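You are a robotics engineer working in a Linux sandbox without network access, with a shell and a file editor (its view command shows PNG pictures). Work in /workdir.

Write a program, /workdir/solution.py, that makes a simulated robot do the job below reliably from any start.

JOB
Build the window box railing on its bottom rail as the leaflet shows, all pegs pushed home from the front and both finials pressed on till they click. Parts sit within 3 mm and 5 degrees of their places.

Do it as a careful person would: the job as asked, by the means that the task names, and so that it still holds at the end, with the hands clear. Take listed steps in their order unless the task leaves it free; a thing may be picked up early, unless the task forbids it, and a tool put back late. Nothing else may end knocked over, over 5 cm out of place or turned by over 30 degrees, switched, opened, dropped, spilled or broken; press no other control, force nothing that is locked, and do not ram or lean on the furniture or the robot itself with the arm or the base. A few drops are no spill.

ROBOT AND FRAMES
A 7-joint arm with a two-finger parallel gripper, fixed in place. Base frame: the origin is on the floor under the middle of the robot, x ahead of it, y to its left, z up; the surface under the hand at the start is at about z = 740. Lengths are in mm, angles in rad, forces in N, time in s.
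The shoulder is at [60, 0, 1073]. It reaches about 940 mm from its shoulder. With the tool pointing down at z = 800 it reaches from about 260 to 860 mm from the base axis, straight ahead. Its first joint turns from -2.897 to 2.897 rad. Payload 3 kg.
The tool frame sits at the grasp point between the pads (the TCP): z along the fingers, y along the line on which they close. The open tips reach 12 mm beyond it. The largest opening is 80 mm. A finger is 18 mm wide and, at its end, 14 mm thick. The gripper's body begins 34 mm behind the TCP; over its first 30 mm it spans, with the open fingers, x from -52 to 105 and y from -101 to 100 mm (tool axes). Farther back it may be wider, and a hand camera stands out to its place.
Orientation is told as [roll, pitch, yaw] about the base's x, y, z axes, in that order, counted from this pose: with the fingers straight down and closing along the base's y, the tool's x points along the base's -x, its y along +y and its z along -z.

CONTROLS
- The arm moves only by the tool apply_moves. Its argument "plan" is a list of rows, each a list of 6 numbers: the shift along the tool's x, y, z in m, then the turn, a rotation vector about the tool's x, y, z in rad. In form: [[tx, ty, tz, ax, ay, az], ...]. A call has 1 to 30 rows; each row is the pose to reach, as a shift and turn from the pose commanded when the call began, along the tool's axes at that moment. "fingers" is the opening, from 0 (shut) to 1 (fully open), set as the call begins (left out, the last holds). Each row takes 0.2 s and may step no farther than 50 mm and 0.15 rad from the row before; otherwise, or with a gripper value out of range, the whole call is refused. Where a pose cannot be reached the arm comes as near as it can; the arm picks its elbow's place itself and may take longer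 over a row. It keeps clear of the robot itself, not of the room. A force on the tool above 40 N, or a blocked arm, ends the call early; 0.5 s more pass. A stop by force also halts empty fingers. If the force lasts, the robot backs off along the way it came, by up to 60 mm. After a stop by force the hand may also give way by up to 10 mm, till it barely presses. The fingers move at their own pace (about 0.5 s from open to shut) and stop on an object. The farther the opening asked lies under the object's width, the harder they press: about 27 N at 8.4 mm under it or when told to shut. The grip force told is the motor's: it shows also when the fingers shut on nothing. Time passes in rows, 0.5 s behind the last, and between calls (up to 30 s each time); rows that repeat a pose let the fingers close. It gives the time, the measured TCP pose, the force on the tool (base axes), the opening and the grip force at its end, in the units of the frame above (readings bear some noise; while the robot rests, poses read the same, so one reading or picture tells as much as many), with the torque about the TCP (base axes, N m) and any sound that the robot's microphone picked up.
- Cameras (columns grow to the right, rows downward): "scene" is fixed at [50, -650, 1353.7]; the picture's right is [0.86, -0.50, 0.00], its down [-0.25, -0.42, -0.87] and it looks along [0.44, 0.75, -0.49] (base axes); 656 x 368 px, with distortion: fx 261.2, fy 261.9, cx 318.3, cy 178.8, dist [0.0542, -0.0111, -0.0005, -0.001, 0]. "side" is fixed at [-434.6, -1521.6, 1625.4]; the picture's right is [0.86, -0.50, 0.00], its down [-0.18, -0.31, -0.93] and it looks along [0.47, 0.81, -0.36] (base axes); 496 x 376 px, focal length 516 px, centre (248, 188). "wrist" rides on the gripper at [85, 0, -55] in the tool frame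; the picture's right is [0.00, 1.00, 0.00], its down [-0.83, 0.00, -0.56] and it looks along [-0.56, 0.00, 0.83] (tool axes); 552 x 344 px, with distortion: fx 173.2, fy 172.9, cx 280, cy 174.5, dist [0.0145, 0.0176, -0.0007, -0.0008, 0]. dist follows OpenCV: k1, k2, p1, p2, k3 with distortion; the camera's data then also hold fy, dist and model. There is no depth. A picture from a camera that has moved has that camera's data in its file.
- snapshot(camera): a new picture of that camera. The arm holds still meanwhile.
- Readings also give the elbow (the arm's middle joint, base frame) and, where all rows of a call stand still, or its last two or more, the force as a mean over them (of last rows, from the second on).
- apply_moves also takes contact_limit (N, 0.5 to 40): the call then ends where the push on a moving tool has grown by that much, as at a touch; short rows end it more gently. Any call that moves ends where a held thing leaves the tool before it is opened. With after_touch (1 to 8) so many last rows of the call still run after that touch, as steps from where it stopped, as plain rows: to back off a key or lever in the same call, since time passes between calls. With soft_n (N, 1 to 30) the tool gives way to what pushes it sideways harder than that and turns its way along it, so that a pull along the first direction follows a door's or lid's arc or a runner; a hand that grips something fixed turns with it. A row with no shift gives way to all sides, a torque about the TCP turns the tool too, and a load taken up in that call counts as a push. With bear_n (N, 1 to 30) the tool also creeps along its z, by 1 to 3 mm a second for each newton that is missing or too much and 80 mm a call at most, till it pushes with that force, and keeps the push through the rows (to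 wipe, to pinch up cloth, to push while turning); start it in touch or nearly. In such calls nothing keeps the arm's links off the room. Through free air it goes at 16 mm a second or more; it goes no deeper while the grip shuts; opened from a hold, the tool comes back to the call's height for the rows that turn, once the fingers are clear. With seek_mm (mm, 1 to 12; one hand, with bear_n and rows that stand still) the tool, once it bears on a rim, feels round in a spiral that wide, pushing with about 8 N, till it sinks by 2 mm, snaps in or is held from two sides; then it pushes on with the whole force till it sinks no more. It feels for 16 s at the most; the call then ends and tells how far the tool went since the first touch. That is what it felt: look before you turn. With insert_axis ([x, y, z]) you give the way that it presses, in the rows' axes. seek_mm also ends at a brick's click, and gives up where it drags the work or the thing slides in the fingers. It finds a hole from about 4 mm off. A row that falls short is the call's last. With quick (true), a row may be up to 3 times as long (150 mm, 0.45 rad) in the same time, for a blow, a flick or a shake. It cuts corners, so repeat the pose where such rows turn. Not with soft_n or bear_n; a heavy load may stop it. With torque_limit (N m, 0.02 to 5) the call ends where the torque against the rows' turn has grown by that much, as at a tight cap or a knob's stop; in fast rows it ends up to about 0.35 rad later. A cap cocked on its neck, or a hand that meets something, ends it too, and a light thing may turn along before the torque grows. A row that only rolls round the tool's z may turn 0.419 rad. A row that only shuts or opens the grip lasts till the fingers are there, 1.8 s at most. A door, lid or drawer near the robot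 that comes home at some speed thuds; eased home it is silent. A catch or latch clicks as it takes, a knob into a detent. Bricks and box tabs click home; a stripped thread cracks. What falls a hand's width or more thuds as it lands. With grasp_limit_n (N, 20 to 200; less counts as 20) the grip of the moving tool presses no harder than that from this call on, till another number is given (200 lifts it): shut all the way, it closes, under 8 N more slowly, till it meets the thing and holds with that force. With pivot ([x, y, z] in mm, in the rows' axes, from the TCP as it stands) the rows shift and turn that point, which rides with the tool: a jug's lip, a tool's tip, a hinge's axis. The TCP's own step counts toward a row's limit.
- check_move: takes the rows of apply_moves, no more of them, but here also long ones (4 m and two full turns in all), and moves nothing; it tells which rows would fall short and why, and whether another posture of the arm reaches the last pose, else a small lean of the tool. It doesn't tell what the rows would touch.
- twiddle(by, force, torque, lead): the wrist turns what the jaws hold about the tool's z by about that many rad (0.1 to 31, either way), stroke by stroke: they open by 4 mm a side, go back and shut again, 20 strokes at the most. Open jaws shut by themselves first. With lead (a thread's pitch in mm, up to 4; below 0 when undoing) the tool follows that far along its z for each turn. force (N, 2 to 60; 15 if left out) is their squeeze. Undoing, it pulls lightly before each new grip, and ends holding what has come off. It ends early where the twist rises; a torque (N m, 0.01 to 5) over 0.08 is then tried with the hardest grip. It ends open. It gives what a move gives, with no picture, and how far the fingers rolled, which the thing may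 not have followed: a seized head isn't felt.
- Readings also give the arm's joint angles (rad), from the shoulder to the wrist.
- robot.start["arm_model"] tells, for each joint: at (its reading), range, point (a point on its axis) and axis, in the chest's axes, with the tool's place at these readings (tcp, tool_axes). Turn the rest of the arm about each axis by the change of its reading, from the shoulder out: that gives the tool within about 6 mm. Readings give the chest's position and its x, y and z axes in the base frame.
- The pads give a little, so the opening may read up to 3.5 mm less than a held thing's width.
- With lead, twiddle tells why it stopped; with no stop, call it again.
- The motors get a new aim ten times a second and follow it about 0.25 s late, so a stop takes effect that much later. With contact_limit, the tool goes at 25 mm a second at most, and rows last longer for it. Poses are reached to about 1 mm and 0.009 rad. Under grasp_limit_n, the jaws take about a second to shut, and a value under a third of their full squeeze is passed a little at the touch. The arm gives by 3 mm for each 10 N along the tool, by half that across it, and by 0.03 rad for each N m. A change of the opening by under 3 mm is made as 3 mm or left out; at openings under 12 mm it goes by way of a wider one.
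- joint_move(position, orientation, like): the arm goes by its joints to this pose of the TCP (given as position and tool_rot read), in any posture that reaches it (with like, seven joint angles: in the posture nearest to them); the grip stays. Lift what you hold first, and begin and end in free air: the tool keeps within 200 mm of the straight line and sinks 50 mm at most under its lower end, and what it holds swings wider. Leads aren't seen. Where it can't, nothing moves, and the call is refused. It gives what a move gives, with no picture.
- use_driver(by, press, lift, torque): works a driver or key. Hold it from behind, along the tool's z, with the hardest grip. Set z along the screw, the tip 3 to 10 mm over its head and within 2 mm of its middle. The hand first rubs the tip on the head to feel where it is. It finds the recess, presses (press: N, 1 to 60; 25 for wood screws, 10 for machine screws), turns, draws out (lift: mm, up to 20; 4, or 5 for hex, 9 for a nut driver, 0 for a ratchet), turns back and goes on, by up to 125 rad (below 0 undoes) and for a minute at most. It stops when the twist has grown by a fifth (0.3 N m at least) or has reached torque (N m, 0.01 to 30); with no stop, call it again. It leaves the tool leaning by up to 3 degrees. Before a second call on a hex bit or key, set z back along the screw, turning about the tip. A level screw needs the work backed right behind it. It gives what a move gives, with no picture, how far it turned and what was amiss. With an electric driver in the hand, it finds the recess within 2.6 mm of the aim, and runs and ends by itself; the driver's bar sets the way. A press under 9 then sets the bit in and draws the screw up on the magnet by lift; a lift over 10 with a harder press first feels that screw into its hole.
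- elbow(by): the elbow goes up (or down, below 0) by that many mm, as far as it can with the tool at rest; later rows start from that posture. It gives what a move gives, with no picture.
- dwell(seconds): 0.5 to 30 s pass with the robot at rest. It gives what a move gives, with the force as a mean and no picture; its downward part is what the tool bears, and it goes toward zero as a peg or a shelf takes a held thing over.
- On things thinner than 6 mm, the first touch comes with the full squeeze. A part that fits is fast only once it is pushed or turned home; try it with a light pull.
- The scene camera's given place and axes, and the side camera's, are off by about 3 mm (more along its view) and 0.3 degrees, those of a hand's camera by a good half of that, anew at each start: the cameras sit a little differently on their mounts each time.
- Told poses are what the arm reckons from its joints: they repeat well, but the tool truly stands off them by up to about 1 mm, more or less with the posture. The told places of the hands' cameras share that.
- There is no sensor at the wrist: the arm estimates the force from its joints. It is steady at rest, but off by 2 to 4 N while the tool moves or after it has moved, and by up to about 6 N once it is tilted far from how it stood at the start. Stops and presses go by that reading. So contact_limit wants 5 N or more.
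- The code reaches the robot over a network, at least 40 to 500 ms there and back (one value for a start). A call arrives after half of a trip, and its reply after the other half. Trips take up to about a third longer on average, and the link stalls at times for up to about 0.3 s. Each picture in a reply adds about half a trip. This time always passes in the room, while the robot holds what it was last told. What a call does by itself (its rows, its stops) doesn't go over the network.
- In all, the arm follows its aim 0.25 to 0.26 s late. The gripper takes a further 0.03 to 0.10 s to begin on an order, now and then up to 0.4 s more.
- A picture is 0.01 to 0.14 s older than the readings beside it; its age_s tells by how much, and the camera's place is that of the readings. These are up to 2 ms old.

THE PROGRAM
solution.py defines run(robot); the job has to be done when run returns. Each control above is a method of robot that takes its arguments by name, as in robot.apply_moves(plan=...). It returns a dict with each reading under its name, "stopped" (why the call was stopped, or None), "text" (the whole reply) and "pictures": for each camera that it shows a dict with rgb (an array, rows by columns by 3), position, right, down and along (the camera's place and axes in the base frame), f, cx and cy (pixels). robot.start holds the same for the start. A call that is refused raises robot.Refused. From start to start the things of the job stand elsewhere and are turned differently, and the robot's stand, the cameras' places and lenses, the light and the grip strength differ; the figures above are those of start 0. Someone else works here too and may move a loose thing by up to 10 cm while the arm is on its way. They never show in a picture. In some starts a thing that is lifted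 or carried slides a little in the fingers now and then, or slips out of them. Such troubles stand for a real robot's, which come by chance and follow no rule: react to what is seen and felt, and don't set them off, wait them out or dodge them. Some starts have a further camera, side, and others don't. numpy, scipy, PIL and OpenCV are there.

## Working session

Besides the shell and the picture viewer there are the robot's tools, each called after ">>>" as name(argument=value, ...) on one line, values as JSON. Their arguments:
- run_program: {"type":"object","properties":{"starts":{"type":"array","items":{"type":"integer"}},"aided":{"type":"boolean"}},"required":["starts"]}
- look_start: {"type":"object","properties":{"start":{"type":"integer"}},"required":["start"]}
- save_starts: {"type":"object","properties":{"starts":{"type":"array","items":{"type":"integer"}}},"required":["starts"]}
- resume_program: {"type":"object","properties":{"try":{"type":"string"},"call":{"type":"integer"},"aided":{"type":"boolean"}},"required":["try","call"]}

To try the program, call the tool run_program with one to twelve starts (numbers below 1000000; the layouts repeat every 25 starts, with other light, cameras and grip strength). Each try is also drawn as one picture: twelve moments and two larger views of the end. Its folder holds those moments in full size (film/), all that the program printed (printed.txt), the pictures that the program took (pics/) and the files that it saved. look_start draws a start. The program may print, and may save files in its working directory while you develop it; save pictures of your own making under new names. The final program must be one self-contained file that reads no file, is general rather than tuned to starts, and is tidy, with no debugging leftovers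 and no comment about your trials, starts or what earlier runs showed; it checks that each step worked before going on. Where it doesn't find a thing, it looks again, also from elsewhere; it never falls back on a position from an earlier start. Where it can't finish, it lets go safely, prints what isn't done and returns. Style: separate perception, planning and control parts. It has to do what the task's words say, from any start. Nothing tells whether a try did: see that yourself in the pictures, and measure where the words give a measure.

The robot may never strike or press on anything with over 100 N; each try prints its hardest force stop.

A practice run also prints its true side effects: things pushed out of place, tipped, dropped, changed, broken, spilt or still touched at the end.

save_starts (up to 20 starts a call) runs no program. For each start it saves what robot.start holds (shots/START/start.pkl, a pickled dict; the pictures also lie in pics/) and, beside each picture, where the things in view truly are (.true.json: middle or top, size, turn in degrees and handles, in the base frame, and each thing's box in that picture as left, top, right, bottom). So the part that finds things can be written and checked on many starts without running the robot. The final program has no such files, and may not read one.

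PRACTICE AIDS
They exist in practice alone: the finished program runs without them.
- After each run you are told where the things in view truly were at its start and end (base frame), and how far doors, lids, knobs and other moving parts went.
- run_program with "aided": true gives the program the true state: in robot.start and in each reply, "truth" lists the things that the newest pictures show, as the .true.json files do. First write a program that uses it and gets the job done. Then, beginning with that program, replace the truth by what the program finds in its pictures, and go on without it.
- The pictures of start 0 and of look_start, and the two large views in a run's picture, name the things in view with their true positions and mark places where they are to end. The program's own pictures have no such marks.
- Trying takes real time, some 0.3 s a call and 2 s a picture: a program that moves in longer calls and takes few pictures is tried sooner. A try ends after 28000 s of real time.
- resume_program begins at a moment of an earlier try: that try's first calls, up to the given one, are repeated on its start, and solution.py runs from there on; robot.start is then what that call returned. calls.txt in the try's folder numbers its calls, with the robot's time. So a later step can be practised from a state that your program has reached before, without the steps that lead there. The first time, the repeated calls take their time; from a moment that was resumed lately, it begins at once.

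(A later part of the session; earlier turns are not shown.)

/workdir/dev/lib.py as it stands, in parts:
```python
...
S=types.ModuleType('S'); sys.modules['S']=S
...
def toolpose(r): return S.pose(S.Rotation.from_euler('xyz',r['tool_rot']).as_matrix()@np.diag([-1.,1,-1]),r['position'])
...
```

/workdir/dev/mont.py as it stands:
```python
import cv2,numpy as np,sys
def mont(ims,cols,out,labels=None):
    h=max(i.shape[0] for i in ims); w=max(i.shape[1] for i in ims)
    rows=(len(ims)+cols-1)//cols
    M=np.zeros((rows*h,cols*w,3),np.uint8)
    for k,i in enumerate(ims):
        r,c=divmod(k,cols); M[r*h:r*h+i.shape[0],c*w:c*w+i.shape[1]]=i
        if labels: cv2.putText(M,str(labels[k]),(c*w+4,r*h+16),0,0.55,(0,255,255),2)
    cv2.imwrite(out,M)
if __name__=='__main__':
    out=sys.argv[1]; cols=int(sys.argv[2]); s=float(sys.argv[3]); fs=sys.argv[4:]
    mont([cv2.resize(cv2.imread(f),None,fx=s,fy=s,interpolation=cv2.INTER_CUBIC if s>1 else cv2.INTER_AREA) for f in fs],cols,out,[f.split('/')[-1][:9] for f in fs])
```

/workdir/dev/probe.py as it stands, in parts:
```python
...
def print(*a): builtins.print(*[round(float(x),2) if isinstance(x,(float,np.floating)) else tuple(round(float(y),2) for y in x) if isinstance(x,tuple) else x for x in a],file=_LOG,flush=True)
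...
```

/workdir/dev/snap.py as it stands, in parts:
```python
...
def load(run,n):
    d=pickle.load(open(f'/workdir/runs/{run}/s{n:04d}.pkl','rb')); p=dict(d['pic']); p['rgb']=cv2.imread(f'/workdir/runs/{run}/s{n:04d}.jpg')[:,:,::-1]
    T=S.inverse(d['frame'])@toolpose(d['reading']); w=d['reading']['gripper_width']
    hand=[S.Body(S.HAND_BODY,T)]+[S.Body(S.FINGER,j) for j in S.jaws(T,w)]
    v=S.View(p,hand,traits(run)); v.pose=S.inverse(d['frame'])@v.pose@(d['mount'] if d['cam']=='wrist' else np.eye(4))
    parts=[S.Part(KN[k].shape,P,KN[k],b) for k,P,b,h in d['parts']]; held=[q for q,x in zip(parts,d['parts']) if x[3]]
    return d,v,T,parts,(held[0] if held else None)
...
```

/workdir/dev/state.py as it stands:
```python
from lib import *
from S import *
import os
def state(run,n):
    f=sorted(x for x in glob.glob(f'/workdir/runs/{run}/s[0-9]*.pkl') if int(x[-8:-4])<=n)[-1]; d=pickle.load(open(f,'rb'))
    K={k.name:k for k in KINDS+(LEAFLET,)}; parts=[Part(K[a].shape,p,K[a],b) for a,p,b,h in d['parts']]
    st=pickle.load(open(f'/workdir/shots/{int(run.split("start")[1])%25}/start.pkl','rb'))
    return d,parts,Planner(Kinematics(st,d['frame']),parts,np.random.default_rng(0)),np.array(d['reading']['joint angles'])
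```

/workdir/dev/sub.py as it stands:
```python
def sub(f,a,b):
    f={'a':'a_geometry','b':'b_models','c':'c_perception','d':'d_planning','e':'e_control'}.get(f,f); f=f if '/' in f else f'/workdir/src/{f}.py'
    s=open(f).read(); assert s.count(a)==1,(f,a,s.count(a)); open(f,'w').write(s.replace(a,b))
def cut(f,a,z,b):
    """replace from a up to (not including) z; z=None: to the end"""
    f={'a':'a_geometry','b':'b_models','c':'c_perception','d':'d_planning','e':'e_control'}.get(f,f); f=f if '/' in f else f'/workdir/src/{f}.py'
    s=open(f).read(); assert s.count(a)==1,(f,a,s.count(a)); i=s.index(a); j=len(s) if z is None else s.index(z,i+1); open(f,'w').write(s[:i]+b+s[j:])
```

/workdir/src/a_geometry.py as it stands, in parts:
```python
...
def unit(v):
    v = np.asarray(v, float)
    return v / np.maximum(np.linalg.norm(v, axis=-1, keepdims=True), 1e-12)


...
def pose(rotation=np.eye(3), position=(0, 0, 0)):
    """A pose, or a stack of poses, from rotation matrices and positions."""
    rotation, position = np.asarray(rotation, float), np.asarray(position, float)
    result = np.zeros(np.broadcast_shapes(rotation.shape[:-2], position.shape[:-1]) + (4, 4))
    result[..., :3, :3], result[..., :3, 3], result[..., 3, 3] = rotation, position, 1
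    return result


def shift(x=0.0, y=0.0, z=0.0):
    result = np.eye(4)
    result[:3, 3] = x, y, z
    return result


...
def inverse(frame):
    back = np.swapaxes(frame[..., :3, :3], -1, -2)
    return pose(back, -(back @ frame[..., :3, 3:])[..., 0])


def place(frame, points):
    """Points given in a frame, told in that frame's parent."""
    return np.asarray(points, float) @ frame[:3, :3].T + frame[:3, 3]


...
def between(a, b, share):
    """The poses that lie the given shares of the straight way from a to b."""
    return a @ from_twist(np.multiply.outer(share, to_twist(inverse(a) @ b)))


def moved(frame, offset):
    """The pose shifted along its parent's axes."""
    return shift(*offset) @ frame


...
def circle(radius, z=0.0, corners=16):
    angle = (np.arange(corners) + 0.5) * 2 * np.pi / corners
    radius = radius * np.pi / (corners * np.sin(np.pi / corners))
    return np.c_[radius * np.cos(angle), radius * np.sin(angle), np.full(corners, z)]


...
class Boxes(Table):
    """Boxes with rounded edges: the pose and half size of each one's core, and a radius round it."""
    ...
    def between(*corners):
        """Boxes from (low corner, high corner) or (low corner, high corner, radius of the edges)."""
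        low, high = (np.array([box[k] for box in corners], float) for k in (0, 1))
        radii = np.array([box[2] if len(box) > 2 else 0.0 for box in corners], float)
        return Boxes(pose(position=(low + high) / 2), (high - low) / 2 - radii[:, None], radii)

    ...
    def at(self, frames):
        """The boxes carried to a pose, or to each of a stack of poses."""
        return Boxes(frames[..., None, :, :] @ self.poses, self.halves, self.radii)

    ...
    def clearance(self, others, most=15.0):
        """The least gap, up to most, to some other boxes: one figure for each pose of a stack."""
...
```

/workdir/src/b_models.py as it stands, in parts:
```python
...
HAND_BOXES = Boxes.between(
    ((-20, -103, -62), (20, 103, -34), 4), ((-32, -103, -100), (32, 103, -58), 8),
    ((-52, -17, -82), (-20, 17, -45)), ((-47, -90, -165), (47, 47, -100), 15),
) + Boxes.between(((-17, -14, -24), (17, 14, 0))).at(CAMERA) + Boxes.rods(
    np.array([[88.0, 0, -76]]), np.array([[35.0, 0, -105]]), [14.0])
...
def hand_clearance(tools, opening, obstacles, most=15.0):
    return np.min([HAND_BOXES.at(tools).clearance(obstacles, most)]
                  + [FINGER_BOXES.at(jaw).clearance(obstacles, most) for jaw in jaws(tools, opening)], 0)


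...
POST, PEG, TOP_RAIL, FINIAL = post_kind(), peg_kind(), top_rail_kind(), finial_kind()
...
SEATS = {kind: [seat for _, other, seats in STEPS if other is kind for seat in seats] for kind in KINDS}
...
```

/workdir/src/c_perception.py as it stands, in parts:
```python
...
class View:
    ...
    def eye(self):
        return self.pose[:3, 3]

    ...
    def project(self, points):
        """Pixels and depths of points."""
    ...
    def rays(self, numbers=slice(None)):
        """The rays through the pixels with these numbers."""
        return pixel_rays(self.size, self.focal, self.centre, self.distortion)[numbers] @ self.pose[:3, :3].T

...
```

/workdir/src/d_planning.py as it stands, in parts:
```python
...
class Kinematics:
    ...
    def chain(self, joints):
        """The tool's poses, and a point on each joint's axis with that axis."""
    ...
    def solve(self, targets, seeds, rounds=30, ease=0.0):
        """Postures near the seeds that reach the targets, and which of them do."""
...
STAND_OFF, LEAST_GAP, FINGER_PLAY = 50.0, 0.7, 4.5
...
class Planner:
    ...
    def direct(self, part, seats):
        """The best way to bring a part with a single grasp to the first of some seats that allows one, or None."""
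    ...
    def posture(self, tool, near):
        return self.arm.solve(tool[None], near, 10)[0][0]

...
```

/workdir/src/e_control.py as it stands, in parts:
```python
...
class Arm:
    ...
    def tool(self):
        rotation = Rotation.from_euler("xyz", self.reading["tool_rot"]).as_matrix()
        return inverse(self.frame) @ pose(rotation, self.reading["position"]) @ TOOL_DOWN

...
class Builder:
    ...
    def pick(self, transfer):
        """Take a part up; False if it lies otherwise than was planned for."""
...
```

```bash
cd /workdir/dev && cat > t_side.py <<'E'
from snap import *
from S import *
from state import state
run='022_start121'
d,parts,pl,q=state(run,53)
post=[p for p in parts if p.kind is POST and not p.built and p.pose[1,3]<-300][0]
tr=pl.direct(post,[SEATS[POST][1]])
T=tr.pick.tool@shift(z=-STAND_OFF)
print(T, tr.pick.joints)
print('boxes fields',HAND_BOXES.__dict__.keys())
B=HAND_BOXES.at(T)
print(B)
print([f for f in glob.glob(f'/workdir/runs/{run}/s00[0-4]*.pkl')])
E
python t_side.py; sed -n 215,320p ../src/a_geometry.py
```

```text
[[   0.16    0.93    0.33   64.61]
 [   0.47   -0.37    0.8  -473.28]
 [   0.87    0.03   -0.5    44.18]
 [   0.      0.      0.      1.  ]] [0.08 1.15 0.17 1.22 0.91 1.27 0.8 ]
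boxes fields dict_keys(['poses', 'halves', 'radii'])
Boxes(poses=array([[[   0.16,    0.93,    0.33,   48.69],
        [   0.47,   -0.37,    0.8 , -511.71],
        [   0.87,    0.03,   -0.5 ,   68.12],
        [   0.  ,    0.  ,    0.  ,    1.  ]],

       [[   0.16,    0.93,    0.33,   38.41],
        [   0.47,   -0.37,    0.8 , -536.54],
        [   0.87,    0.03,   -0.5 ,   83.59],
        [   0.  ,    0.  ,    0.  ,    1.  ]],

       [[   0.16,    0.93,    0.33,   37.65],
        [   0.47,   -0.37,    0.8 , -541.11],
        [   0.87,    0.03,   -0.5 ,   44.67],
        [   0.  ,    0.  ,    0.  ,    1.  ]],

       [[   0.16,    0.93,    0.33,    0.7 ],
        [   0.47,   -0.37,    0.8 , -571.44],
        [   0.87,    0.03,   -0.5 ,  109.74],
        [   0.  ,    0.  ,    0.  ,    1.  ]],

       [[   0.93,   -0.32,    0.18,   58.11],
        [  -0.37,   -0.84,    0.4 , -482.01],
        [   0.03,   -0.44,   -0.9 ,  156.03],
        [   0.  ,    0.  ,    0.  ,    1.  ]],

       [[   0.04,   -0.95,   -0.3 ,   44.68],
        [  -0.56,    0.23,   -0.8 , -516.72],
        [   0.83,    0.2 ,   -0.52,  142.6 ],
        [   0.  ,    0.  ,    0.  ,    1.  ]]]), halves=array([[16.  , 99.  , 10.  ],
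       [24.  , 95.  , 13.  ],
       [16.  , 17.  , 18.5 ],
       [32.  , 53.5 , 17.5 ],
       [17.  , 14.  , 12.  ],
       [ 0.  ,  0.  , 30.21]]), radii=array([ 4.,  8.,  0., 15.,  0., 14.]))
['/workdir/runs/022_start121/s0038.pkl', '/workdir/runs/022_start121/s0043.pkl', '/workdir/runs/022_start121/s0019.pkl', '/workdir/runs/022_start121/s0022.pkl', '/workdir/runs/022_start121/s0015.pkl', '/workdir/runs/022_start121/s0008.pkl', '/workdir/runs/022_start121/s0033.pkl', '/workdir/runs/022_start121/s0011.pkl', '/workdir/runs/022_start121/s0029.pkl', '/workdir/runs/022_start121/s0026.pkl', '/workdir/runs/022_start121/s0004.pkl', '/workdir/runs/022_start121/s0048.pkl']
    """What a thing looks like: convex solids, and the openings in their faces."""

    def __init__(self, solids, openings=()):
        self.solids, self.openings = list(solids), list(openings)
        self.vertices = np.vstack([solid.vertices for solid in self.solids])
        self.bounds = brick(self.vertices.min(0), self.vertices.max(0), None)

    def hit(self, eye, rays):
        """How far along each ray the shape is met, and on which material."""
        depth, material = np.full(len(rays), np.inf), np.zeros(len(rays), int)
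        near = np.flatnonzero(np.isfinite(self.bounds.hit(eye, rays)))
        for solid in self.solids if len(near) else ():
            reach = solid.hit(eye, rays[near])
            nearer = reach < depth[near]
            depth[near[nearer]], material[near[nearer]] = reach[nearer], solid.material
        return depth, material

    def edges(self, eye):
        """Edge samples that face the eye: points, tangents, outward ways, kinds, materials."""
        rows = []
        for item in self.solids + self.openings:
            *data, shown = item.edges(eye)
            if item in self.solids:
                for other in self.solids:
                    if other is not item:
                        shown = shown & (other.distance(data[0]) > 0.3)
            rows.append([column[shown] for column in data] + [np.full(shown.sum(), item.material)])
        return [np.concatenate(column) for column in zip(*rows)]


class Table:
    """For dataclasses whose fields are arrays of one length: they are indexed and joined row by row."""

    def __bool__(self):
        return True

    def __len__(self):
        return len(next(iter(vars(self).values())))

    def __getitem__(self, index):
        return type(self)(*(column[index] for column in vars(self).values()))

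    def __add__(self, other):
        return type(self)(*map(np.concatenate, zip(vars(self).values(), vars(other).values())))


@dataclass
class Boxes(Table):
    """Boxes with rounded edges: the pose and half size of each one's core, and a radius round it."""
    poses: np.ndarray
    halves: np.ndarray
    radii: np.ndarray

    @staticmethod
    def between(*corners):
        """Boxes from (low corner, high corner) or (low corner, high corner, radius of the edges)."""
        low, high = (np.array([box[k] for box in corners], float) for k in (0, 1))
        radii = np.array([box[2] if len(box) > 2 else 0.0 for box in corners], float)
        return Boxes(pose(position=(low + high) / 2), (high - low) / 2 - radii[:, None], radii)

    @staticmethod
    def rods(starts, ends, radii):
        along = unit(ends - starts)
        side = unit(cross(along, np.roll(along, 1, -1) * [1, -1, 1] + [0.3, 0.1, 0.2]))
        halves = np.linalg.norm(ends - starts, axis=-1)[..., None] / 2 * Z
        poses = pose(np.stack([side, cross(along, side), along], -1), (starts + ends) / 2)
        return Boxes(poses, halves, np.array(radii))

    def at(self, frames):
        """The boxes carried to a pose, or to each of a stack of poses."""
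        return Boxes(frames[..., None, :, :] @ self.poses, self.halves, self.radii)

    def extents(self):
        """Half sizes of the upright boxes that hold these."""
        return (abs(self.poses[..., :3, :3]) @ self.halves[..., None])[..., 0] + self.radii[..., None]

    def contain(self, points):
        return np.any([np.linalg.norm(np.maximum(abs(place(inverse(frame), points)) - half, 0), axis=-1) <= radius
                       for frame, half, radius in zip(self.poses, self.halves, self.radii)], 0)

    def clearance(self, others, most=15.0):
        """The least gap, up to most, to some other boxes: one figure for each pose of a stack."""
        poses = self.poses.reshape(-1, *self.poses.shape[-3:])
        halves = np.broadcast_to(self.halves, poses.shape[:2] + (3,))
        centres, extents = poses[..., :3, 3], self.extents().reshape(halves.shape) + most
        result = np.full(len(poses), most)
        for frame, half, radius, extent in zip(others.poses, others.halves, others.radii, others.extents()):
            stack, box = np.nonzero((abs(centres - frame[:3, 3]) < extents + extent).all(-1))
            if len(stack):
                gaps = separation(inverse(frame) @ poses[stack, box], halves[stack, box], half)
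                np.minimum.at(result, stack, gaps - self.radii[box] - radius)
        return result


def separation(poses, halves, half):
    """Gaps between boxes at these poses and one box at the origin, by separating axes."""
    own = poses[:, :3, :3].transpose(0, 2, 1)
    centres = poses[:, None, :3, 3]
    nearest = np.clip(centres, -half, half)
    nearest -= centres + np.clip(((nearest - centres) * own).sum(2), -halves, halves)[:, None] @ own
    crossed = cross(own[:, :, None], np.eye(3)).reshape(-1, 9, 3)
    axes = unit(np.concatenate([np.broadcast_to(np.eye(3), own.shape), own, crossed, nearest], 1) + 1e-7)
    reach = abs(axes) @ half + (abs(axes @ poses[:, :3, :3]) * halves[:, None]).sum(2)
    return (abs((axes * centres).sum(2)) - reach).max(1)
```

```bash
cd /workdir/dev && python snap.py 022_start121 11 15 19 22 26 29
```

```text
(no output)
```

View /workdir/v/a.png

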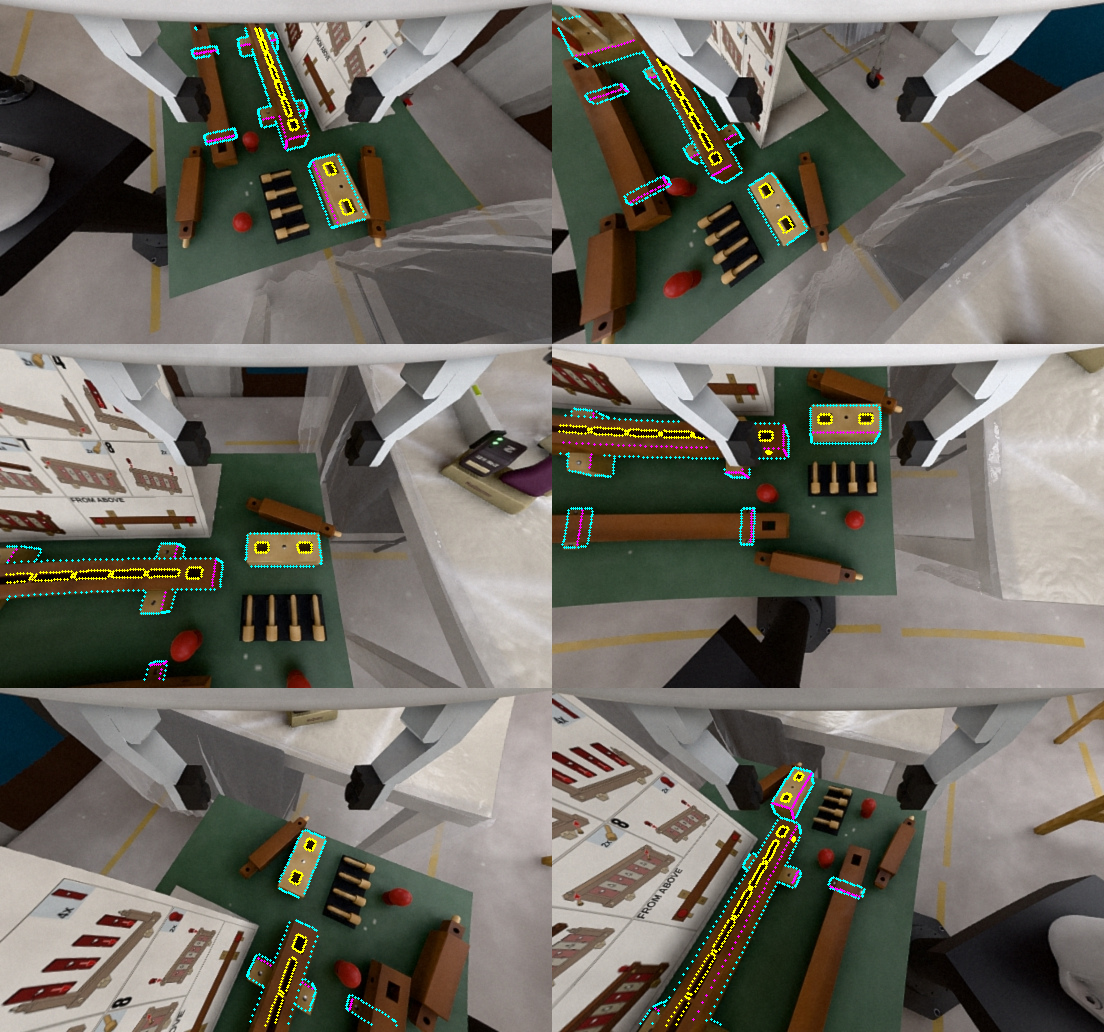

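```bash
cd /workdir/dev && cat > t_side2.py <<'E'
from snap import *
run='022_start121'
ims=[]
for n in (15,19,22,26):
    d,v,T,parts,held=load(run,n)
    im=cv2.resize(v.rgb[:,:,::-1].astype(np.uint8),None,fx=1.6,fy=1.6,interpolation=cv2.INTER_CUBIC)
    im=np.clip((im.astype(float)-60)*1.3,0,255).astype(np.uint8)
    for (y,z,c) in ((-560,60,(0,0,255)),(-560,120,(0,255,0)),(-620,60,(255,0,0)),(-620,120,(255,0,255))):
        P=np.array([[x,y,z] for x in range(-300,401,25)],float); p,dep=v.project(P)
        for q,e,x in zip(p,dep,P[:,0]):
            if e>20: cv2.circle(im,tuple(np.int32((q+.5)*1.6)),3 if x==0 else 1,c,-1)
    ims.append(im[::-1,::-1]); print(n,v.eye)
cv2.imwrite('/workdir/v/a.png',np.vstack([np.hstack(ims[:2]),np.hstack(ims[2:])]))
E
python t_side2.py
```

```text
15 [  93.61 -429.68  366.3 ]
19 [ -31.54 -320.34  344.6 ]
22 [-161.26 -300.43  348.3 ]
26 [  58.79 -220.39  370.7 ]
```

View /workdir/v/a.png

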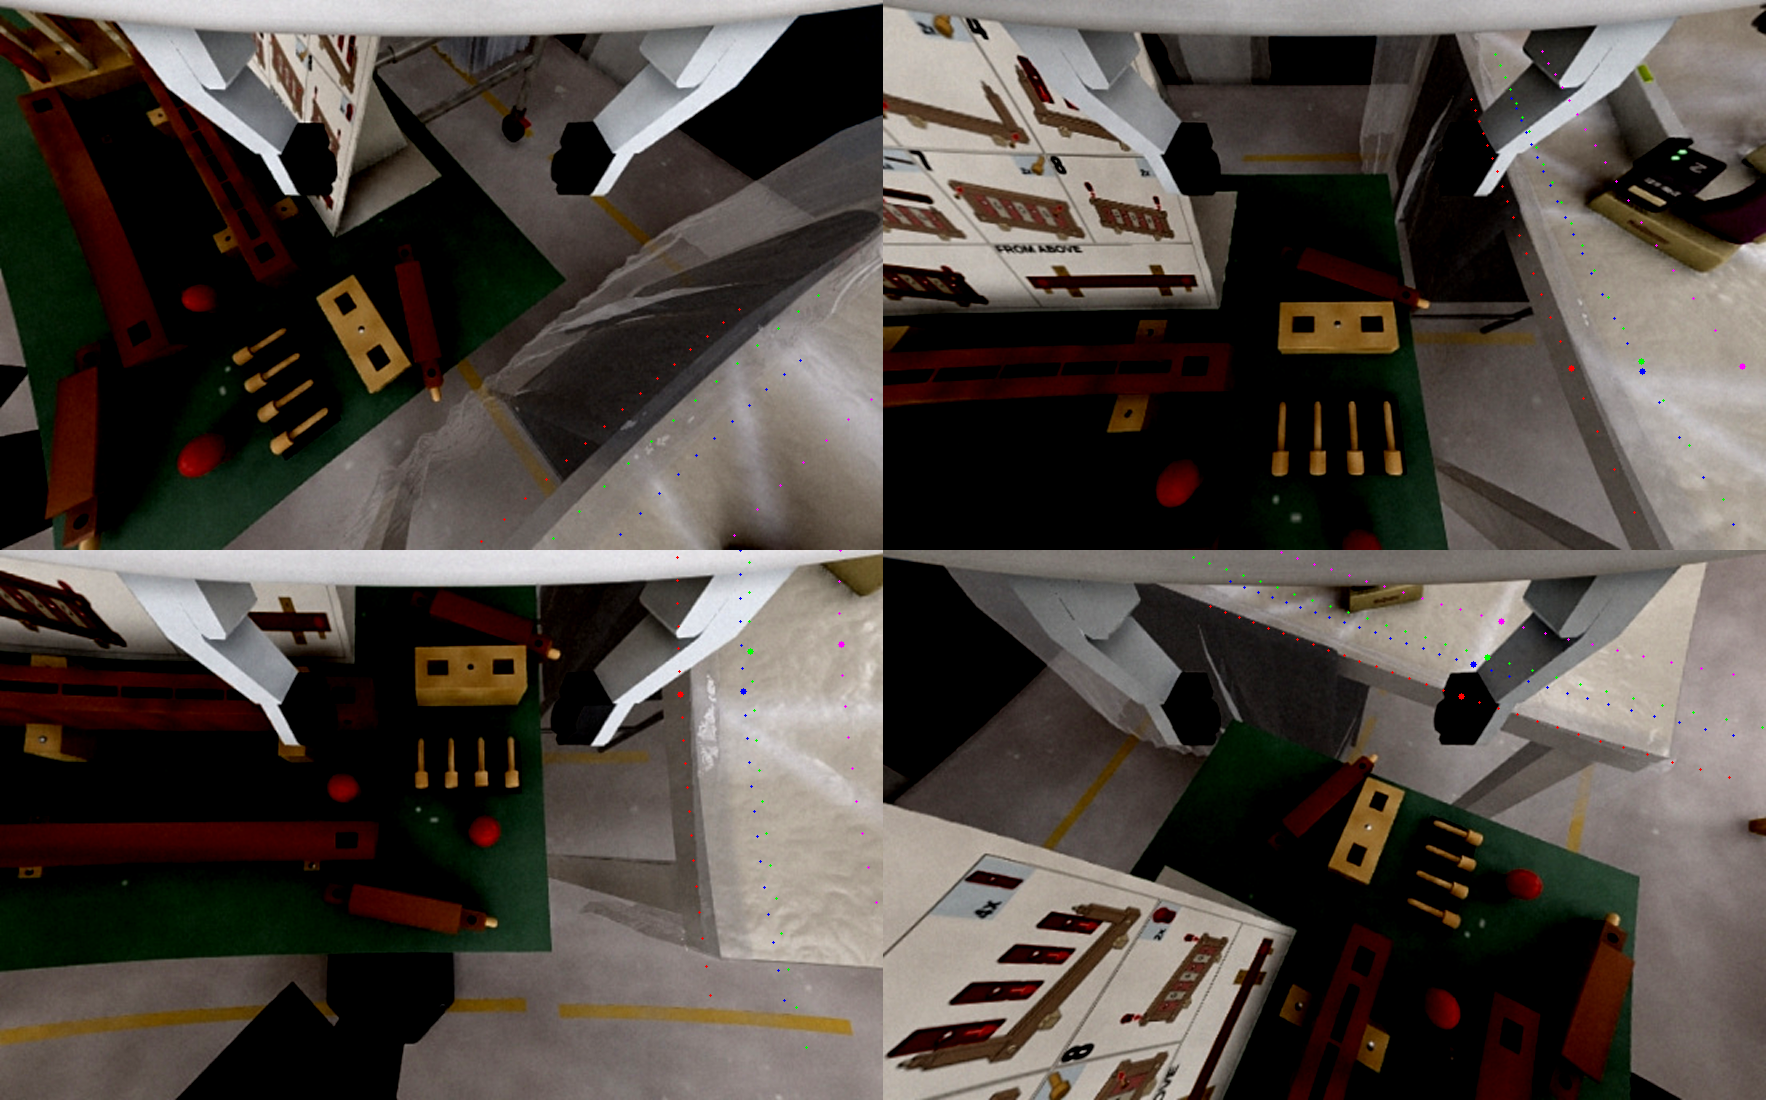

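```bash
cd /workdir/dev && cat > t_side3.py <<'E'
from snap import *
run='022_start121'
V={n:load(run,n)[1] for n in (15,19,22,26)}
def ray(n,x,y):
    v=V[n]; px=(883-x)/1.6-.5; py=(550-y)/1.6-.5
    return v.eye,S.unit(v.rays(np.array([int(round(py))*552+int(round(px))]))[0])
def tri(rs):
    A=sum(np.eye(3)-np.outer(d,d) for e,d in rs); b=sum((np.eye(3)-np.outer(d,d))@e for e,d in rs); p=np.linalg.solve(A,b)
    return p,[np.linalg.norm((np.eye(3)-np.outer(d,d))@(p-e)).round(1) for e,d in rs]
print('corner',tri([ray(22,720,408),ray(26,789,210)]))
# edge: points on it in each view, at assumed heights
for z in (40,60,80,100,120):
    out=[]
    for n,pts in {15:[(520,540),(640,430),(780,310)],19:[(790,540),(690,340),(620,180)],22:[(718,400),(692,150)],26:[(780,207),(480,110),(300,42)]}.items():
        for x,y in pts:
            e,d=ray(n,x,y); p=e+d*(z-e[2])/d[2]; out.append((int(p[0]),int(p[1])))
    print(z,sorted(out))
E
python t_side3.py
```

```text
corner (array([-276.85, -595.61,   33.14]), [np.float64(2.3), np.float64(2.3)])
40 [(-266, -590), (-259, -585), (-117, -594), (4, -589), (31, -590), (77, -586), (151, -585), (233, -590), (255, -580), (454, -590), (480, -589)]
60 [(-259, -571), (-239, -563), (-112, -576), (-5, -570), (27, -572), (78, -577), (145, -562), (224, -581), (236, -563), (432, -580), (454, -567)]
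80 [(-253, -552), (-220, -541), (-106, -558), (-16, -551), (23, -555), (79, -567), (139, -540), (216, -571), (217, -546), (410, -571), (429, -544)]
100 [(-246, -533), (-201, -519), (-100, -540), (-27, -532), (19, -537), (80, -558), (134, -518), (198, -529), (207, -561), (388, -561), (403, -522)]
120 [(-239, -515), (-182, -497), (-95, -522), (-38, -514), (15, -519), (81, -548), (128, -496), (180, -512), (199, -551), (366, -551), (378, -500)]
```

```bash
cd /workdir/dev && cat >> t_side.py <<'E'
q2=pl.posture(T,tr.pick.joints)
tools,points,axes=pl.arm.chain(q2); print(points[0].round(),axes[0].round(2)); print('neck',T[:3,3]-207*T[:3,2])
for dz in (0,20):
    print(pl.arm.clearance(pl.posture(moved(T,dz*Z),q2),Boxes.between(((-280,-1500,-700),(1200,-590,38))),100.),hand_clearance(moved(T,dz*Z),33.,Boxes.between(((-280,-1500,-700),(1200,-590,38))),100.))
E
python t_side.py | tail -20
cat > t_side4.py <<'E'
from snap import *
run='022_start121'
ims=[]
for n in (19,26,140,29):
    d,v,T,parts,held=load(run,n)
    im=cv2.resize(v.rgb[:,:,::-1].astype(np.uint8),None,fx=1.4,fy=1.4,interpolation=cv2.INTER_CUBIC)
    for z,c in ((38,(0,0,255)),):
      for y in (-590,-650,-720,-800):
        P=np.array([[x,y,z] for x in range(-300,401,50)],float); p,dep=v.project(P)
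        for q,e,x in zip(p,dep,P[:,0]):
            if e>20: cv2.circle(im,tuple(np.int32((q+.5)*1.4)),3 if x==0 else 1,c,-1)
    ims.append(im[::-1,::-1])
cv2.imwrite('/workdir/v/a.png',np.vstack([np.hstack(ims[:2]),np.hstack(ims[2:])]))
E
python t_side4.py
```

```text
       [32.  , 53.5 , 17.5 ],
       [17.  , 14.  , 12.  ],
       [ 0.  ,  0.  , 30.21]]), radii=array([ 4.,  8.,  0., 15.,  0., 14.]))
['/workdir/runs/022_start121/s0038.pkl', '/workdir/runs/022_start121/s0043.pkl', '/workdir/runs/022_start121/s0019.pkl', '/workdir/runs/022_start121/s0022.pkl', '/workdir/runs/022_start121/s0015.pkl', '/workdir/runs/022_start121/s0008.pkl', '/workdir/runs/022_start121/s0033.pkl', '/workdir/runs/022_start121/s0011.pkl', '/workdir/runs/022_start121/s0029.pkl', '/workdir/runs/022_start121/s0026.pkl', '/workdir/runs/022_start121/s0004.pkl', '/workdir/runs/022_start121/s0048.pkl']
[[-572. -177.  333.]
 [-572. -177.  333.]
 [-364. -374.  468.]
 [-331. -389.  394.]
 [ -54. -587.  198.]
 [ -54. -587.  198.]
 [  31. -553.   94.]] [[-0.    0.    1.  ]
 [ 0.69  0.73 -0.  ]
 [ 0.66 -0.62  0.43]
 [ 0.64  0.76  0.13]
 [ 0.62 -0.41 -0.67]
 [ 0.76  0.09  0.65]
 [ 0.33  0.8  -0.5 ]]
neck [  -4.04 -639.02  147.45]
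[39.49] [18.82]
[59.49] [29.78]
```

View /workdir/v/a.png

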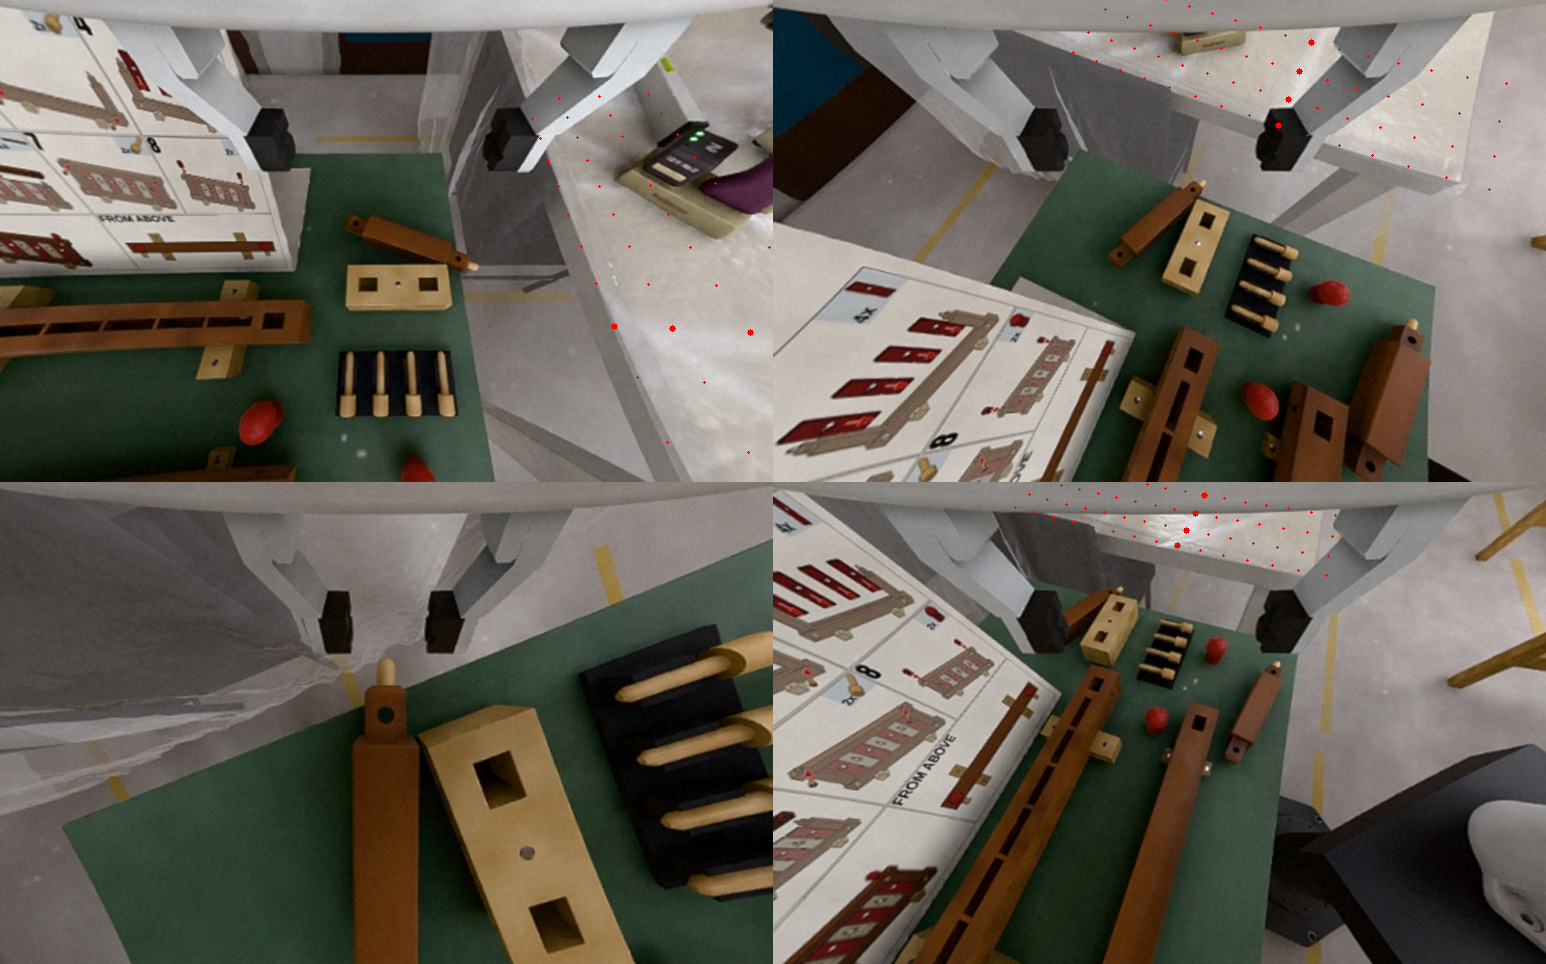

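```bash
cd /workdir/dev && cat > t_side5.py <<'E'
from lib import *
from S import *
res=[]
sg=np.array(list(itertools.product((-1,0,1),repeat=3)),float)
for f in glob.glob('/workdir/runs/0[12]*/s[0-9]*.pkl'):
    d=pickle.load(open(f,'rb'))
    if not d['parts']: continue
    T=inverse(d['frame'])@toolpose(d['reading'])
    if T[1,3]>-300 or T[2,3]>150: continue
    B=HAND_BOXES.at(T)
    P=np.vstack([place(p,sg*(h+r*.7)) for p,h,r in zip(B.poses,B.halves,B.radii)])
    P=P[P[:,2]<40]
    if len(P): res.append((P[:,1].min().round(),P[P[:,1].argmin()].round(),f[14:]))
for r in sorted(res,key=lambda r:r[0])[:10]: print(r)
E
python t_side5.py; cat t_plan.py
```

```text
(np.float64(-555.0), array([  51., -555.,   34.]), '012_start21/s0059.pkl')
(np.float64(-527.0), array([-242., -527.,   28.]), '017_start7/s0166.pkl')
(np.float64(-524.0), array([-265., -524.,   28.]), '017_start9/s0039.pkl')
(np.float64(-495.0), array([  75., -495.,   33.]), '012_start21/s0069.pkl')
(np.float64(-487.0), array([-237., -487.,   36.]), '017_start7/s0171.pkl')
(np.float64(-487.0), array([-257., -487.,   35.]), '017_start9/s0044.pkl')
(np.float64(-415.0), array([-198., -415.,   40.]), '010_start12/s0043.pkl')
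import os; os.environ['OMP_NUM_THREADS']='1'
from lib import *
from S import *
import time
def tilt(T): return int(np.degrees(np.arccos(-T[2,2])))
def setup(s):
    G,ps=pickle.load(open(f'/workdir/dev/lay{s}.pkl','rb')); K={k.name:k for k in KINDS+(LEAFLET,)}; parts=[Part(K[n].shape,p,K[n]) for n,p in ps]
    d=pickle.load(open(f'/workdir/shots/{s}/start.pkl','rb')); return parts,Planner(Kinematics(d,G),parts,np.random.default_rng(0)),np.array(d['joint angles'])
ii=lambda v:','.join(str(int(round(x))) for x in v)
RT=[]; V=os.environ.get('V')
if __name__=='__main__':
 for s in map(int,sys.argv[1:]):
    parts,P,q=setup(s); o=f'== {s}'; t0=time.time()
    for name,kind,seats in STEPS:
      for seat in seats:
        for it in range(6):
            t=time.time(); x=P.next_move(kind,seat)
            if isinstance(x,Drag): o+=f"\n  DRAG {x.part.kind.name} {ii(x.part.pose[:3,3])} by {ii(x.stroke)}"; x.part.pose=moved(x.part.pose,x.stroke); continue
            if not x: o+=f'\n  FAIL {name} {[(ii(p.pose[:3,3]),len(P.picks(p)[0])) for p in parts if p.kind is kind and not p.built]}'; break
            g=Grasps(inverse(x.part.pose)@x.pick.tool,x.pick.width,0); back=shift(z=-STAND_OFF)
            if x.seat is None:
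                o+=f'\n  rough {x.part.kind.name} w{g.width} tilt {tilt(x.pick.tool)}'; g.tool=settled_grasp(x.part.kind,g.tool,15.3 if x.part.kind is PEG else g.width-1); x.seat,x.put=P.set_down(x.part,inverse(g.tool),g.width,x.pick.joints)
                if x.part.kind is POST: x.seat=P.stations(x.part,5,True)[0]
            a=P.arm.solve(np.array([x.pick.tool@back,moved(x.pick.tool,x.lift),moved(x.put.tool,x.seat.travel),x.put.tool@back]),np.array([x.pick.joints]*2+[x.put.joints]*2),8)[0]
            t1=time.time(); r0=P.route(q,a[0],g.width+8); r=P.route(a[1],a[2],g.width,x.part,inverse(g.tool)); RT.append((time.time()-t1,len(r0) if r0 is not None else 0,len(r) if r is not None else 0)); V and r is not None and print(x.part.kind.name,ii(P.arm.forward(a[1])[:3,3]),'|',[ii(f[:3,3]) for f in P.arm.forward(r)],'|',ii(P.arm.forward(a[2])[:3,3]),round(RT[-1][0],1),len(r0)); q=a[3]; bad=['to']*(r0 is None)+['carry']*(r is None)
            was=x.part.pose; x.part.pose=x.seat.backed(x.seat.short)
            if x.seat is seat and seat.presses:
                h=P.press(x.part,seat,seat.short,q)
                if not h: bad.append('press')
                else:
                    T=moved(h.tool,-(seat.short+seat.hover)*seat.way); qq=P.posture(T,h.joints)
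                    if P.route(q,qq,0) is None: bad.append('topress')
                    q=P.posture(T@back,qq)
            if x.cost>5.5 or bad or x.seat is not seat or time.time()-t>8: o+=f"\n  {x.part.kind.name} {ii(was[:3,3])} > {ii(x.seat.pose[:3,3])} c{x.cost:.1f} tilt {tilt(x.pick.tool)},{tilt(x.put.tool)} {time.time()-t:.0f}s {'BAD '+str(bad) if bad else ''}"
            x.part.pose=x.seat.pose
            if x.seat is seat: x.part.built=True; break
    print(o,'| total',round(time.time()-t0),'route mean/max',np.mean(RT,0),np.max(RT,0),flush=True); RT=[]
```

```bash
cd /workdir && PYTHONPATH=dev python -c "
from sub import *
sub('b','((-600, -1500, -700), (1200, -620, 60))','((-600, -1500, -700), (1200, -510, 60))')
"; cd dev; ls lay*.pkl | wc -l; (timeout 570 python t_plan.py 21 7 9 0 1 2 3 4 5 6 8 10 11 > /tmp/p1.txt 2>&1 &  timeout 570 python t_plan.py 12 13 14 15 16 17 18 19 20 22 23 24 > /tmp/p2.txt 2>&1; wait); cat /tmp/p1.txt /tmp/p2.txt | cut -c1-130
```

```text
25
== 21
  post 110,-360,17 > 0,-200,130 c3.5 tilt 1,89 9s 
  peg -63,-389,20 > -10,200,45 c2.2 tilt 17,33 8s 
  finial -95,-191,24 > -214,-293,24 c0.4 tilt 3,4 5s 
  peg -62,-353,21 > -10,-200,45 c1.9 tilt 22,22 12s  | total 72 route mean/max [0.56 3.41 3.  ] [1.42 6.   6.  ]
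== 7
  post 102,-351,17 > -227,-290,17 c4.2 tilt 10,9 4s 
  post -227,-290,17 > 0,-200,130 c2.8 tilt 9,99 9s 
  peg -61,-281,21 > -10,200,45 c1.8 tilt 18,33 9s 
  peg -63,-317,21 > -10,-200,45 c1.8 tilt 21,33 9s  | total 64 route mean/max [0.63 3.47 3.  ] [1.07 7.   5.  ]
== 9
  peg -63,-317,22 > -10,200,45 c2.1 tilt 16,33 8s 
  peg -63,-353,21 > -10,-200,45 c1.7 tilt 24,33 9s 
  finial -148,-303,16 > -216,-251,24 c1.8 tilt 20,59 5s  | total 58 route mean/max [0.59 3.59 3.  ] [1.65 6.   5.  ]
== 0
  post -124,-258,20 > 0,-200,130 c4.9 tilt 13,99 8s 
  peg -63,-389,21 > -10,200,45 c2.5 tilt 14,31 9s 
  peg -63,-353,21 > -10,-200,45 c1.9 tilt 28,27 12s 
  top rail -135,-4,27 > 0,0,200 c0.2 tilt 1,0 8s  | total 71 route mean/max [0.66 3.56 3.31] [ 1.52 10.    6.  ]
== 1
  peg -63,-317,21 > -10,-200,45 c1.8 tilt 20,33 8s  | total 49 route mean/max [0.5  3.5  3.06] [0.77 8.   5.  ]
== 2
  DRAG peg 51,-200,7 by -6,-24,0
  rough peg w31.0 tilt 5
  peg 45,-224,7 > 170,-313,7 c0.4 tilt 5,4 3s  | total 48 route mean/max [0.5  3.24 3.24] [1. 6. 6.]
== 3
  finial -61,-183,24 > 153,-218,24 c0.6 tilt 20,19 4s 
  peg -63,-317,21 > -10,-200,45 c1.8 tilt 23,20 8s  | total 54 route mean/max [0.51 3.65 3.12] [0.89 8.   5.  ]
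== 4
  post 49,-253,18 > 156,-303,17 c3.4 tilt 0,0 5s 
  peg -63,-281,21 > -10,200,45 c2.2 tilt 14,31 9s  | total 58 route mean/max [0.62 3.59 3.35] [1.26 7.   6.  ]
== 5
  post 189,-355,18 > -248,190,17 c3.9 tilt 3,0 8s 
  peg -63,-281,21 > -10,200,45 c1.9 tilt 20,33 8s 
  peg -63,-317,21 > -10,-200,45 c1.8 tilt 24,33 9s  | total 63 route mean/max [0.61 3.47 3.29] [1.1 8.  6. ]
== 12
  post -221,-208,17 > 0,-200,130 c1.7 tilt 30,59 9s 
  finial -89,-198,25 > -213,-295,24 c0.8 tilt 10,9 5s 
  peg -62,-353,21 > -10,-200,45 c2.0 tilt 28,27 12s  | total 72 route mean/max [0.57 3.29 3.35] [1.19 5.   5.  ]
== 13
  peg -63,-389,21 > -10,200,45 c2.3 tilt 17,33 8s 
  peg -62,-353,21 > -10,-200,45 c1.8 tilt 22,20 12s 
  top rail -155,0,27 > 0,0,200 c0.2 tilt 0,0 8s 
  finial -155,-300,24 > -200,-295,24 c0.1 tilt 0,0 5s  | total 69 route mean/max [0.65 3.29 2.94] [1.52 7.   6.  ]
== 14
  FAIL upper pegs [] | total 46 route mean/max [0.69 3.6  4.2 ] [1.3 7.  9. ]
== 15
  post 184,-297,17 > 0,-200,130 c2.4 tilt 10,99 9s 
  peg -62,-281,21 > -10,200,45 c1.9 tilt 18,33 8s 
  finial -54,-212,24 > -208,-293,24 c0.9 tilt 25,25 4s  | total 58 route mean/max [0.57 3.29 3.29] [0.8 7.  5. ]
== 16
  heart board 30,300,84 > 30,370,84 c2.2 tilt 39,39 2s 
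  post 107,-359,17 > -233,-260,17 c3.0 tilt 10,9 5s 
  post -233,-260,17 > 0,-200,130 c1.8 tilt 39,50 9s 
  top rail -143,-4,27 > -164,0,27 c0.1 tilt 0,0 4s 
  peg -63,-281,21 > -10,-200,45 c1.6 tilt 22,20 10s 
  heart board 30,370,84 > -90,370,84 c2.9 tilt 40,40 5s  | total 72 route mean/max [0.52 3.5  2.9 ] [1.19 6.   6.  ]
== 17
  post 143,-289,17 > 196,-339,17 c3.6 tilt 10,10 2s 
  peg -62,-353,21 > -10,-200,45 c2.0 tilt 22,27 10s  | total 58 route mean/max [0.49 3.65 3.12] [1.61 6.   5.  ]
== 18 | total 44 route mean/max [0.51 3.25 2.81] [0.88 6.   4.  ]
== 19
  finial -45,-203,25 > 153,-253,24 c0.3 tilt 11,9 2s  | total 52 route mean/max [0.68 3.59 3.29] [2.08 7.   8.  ]
== 20
  top rail -140,11,26 > -164,0,27 c0.1 tilt 0,0 13s 
  peg -63,-281,21 > -10,200,45 c1.9 tilt 17,33 8s  | total 65 route mean/max [0.58 3.18 2.94] [1.24 6.   5.  ]
```

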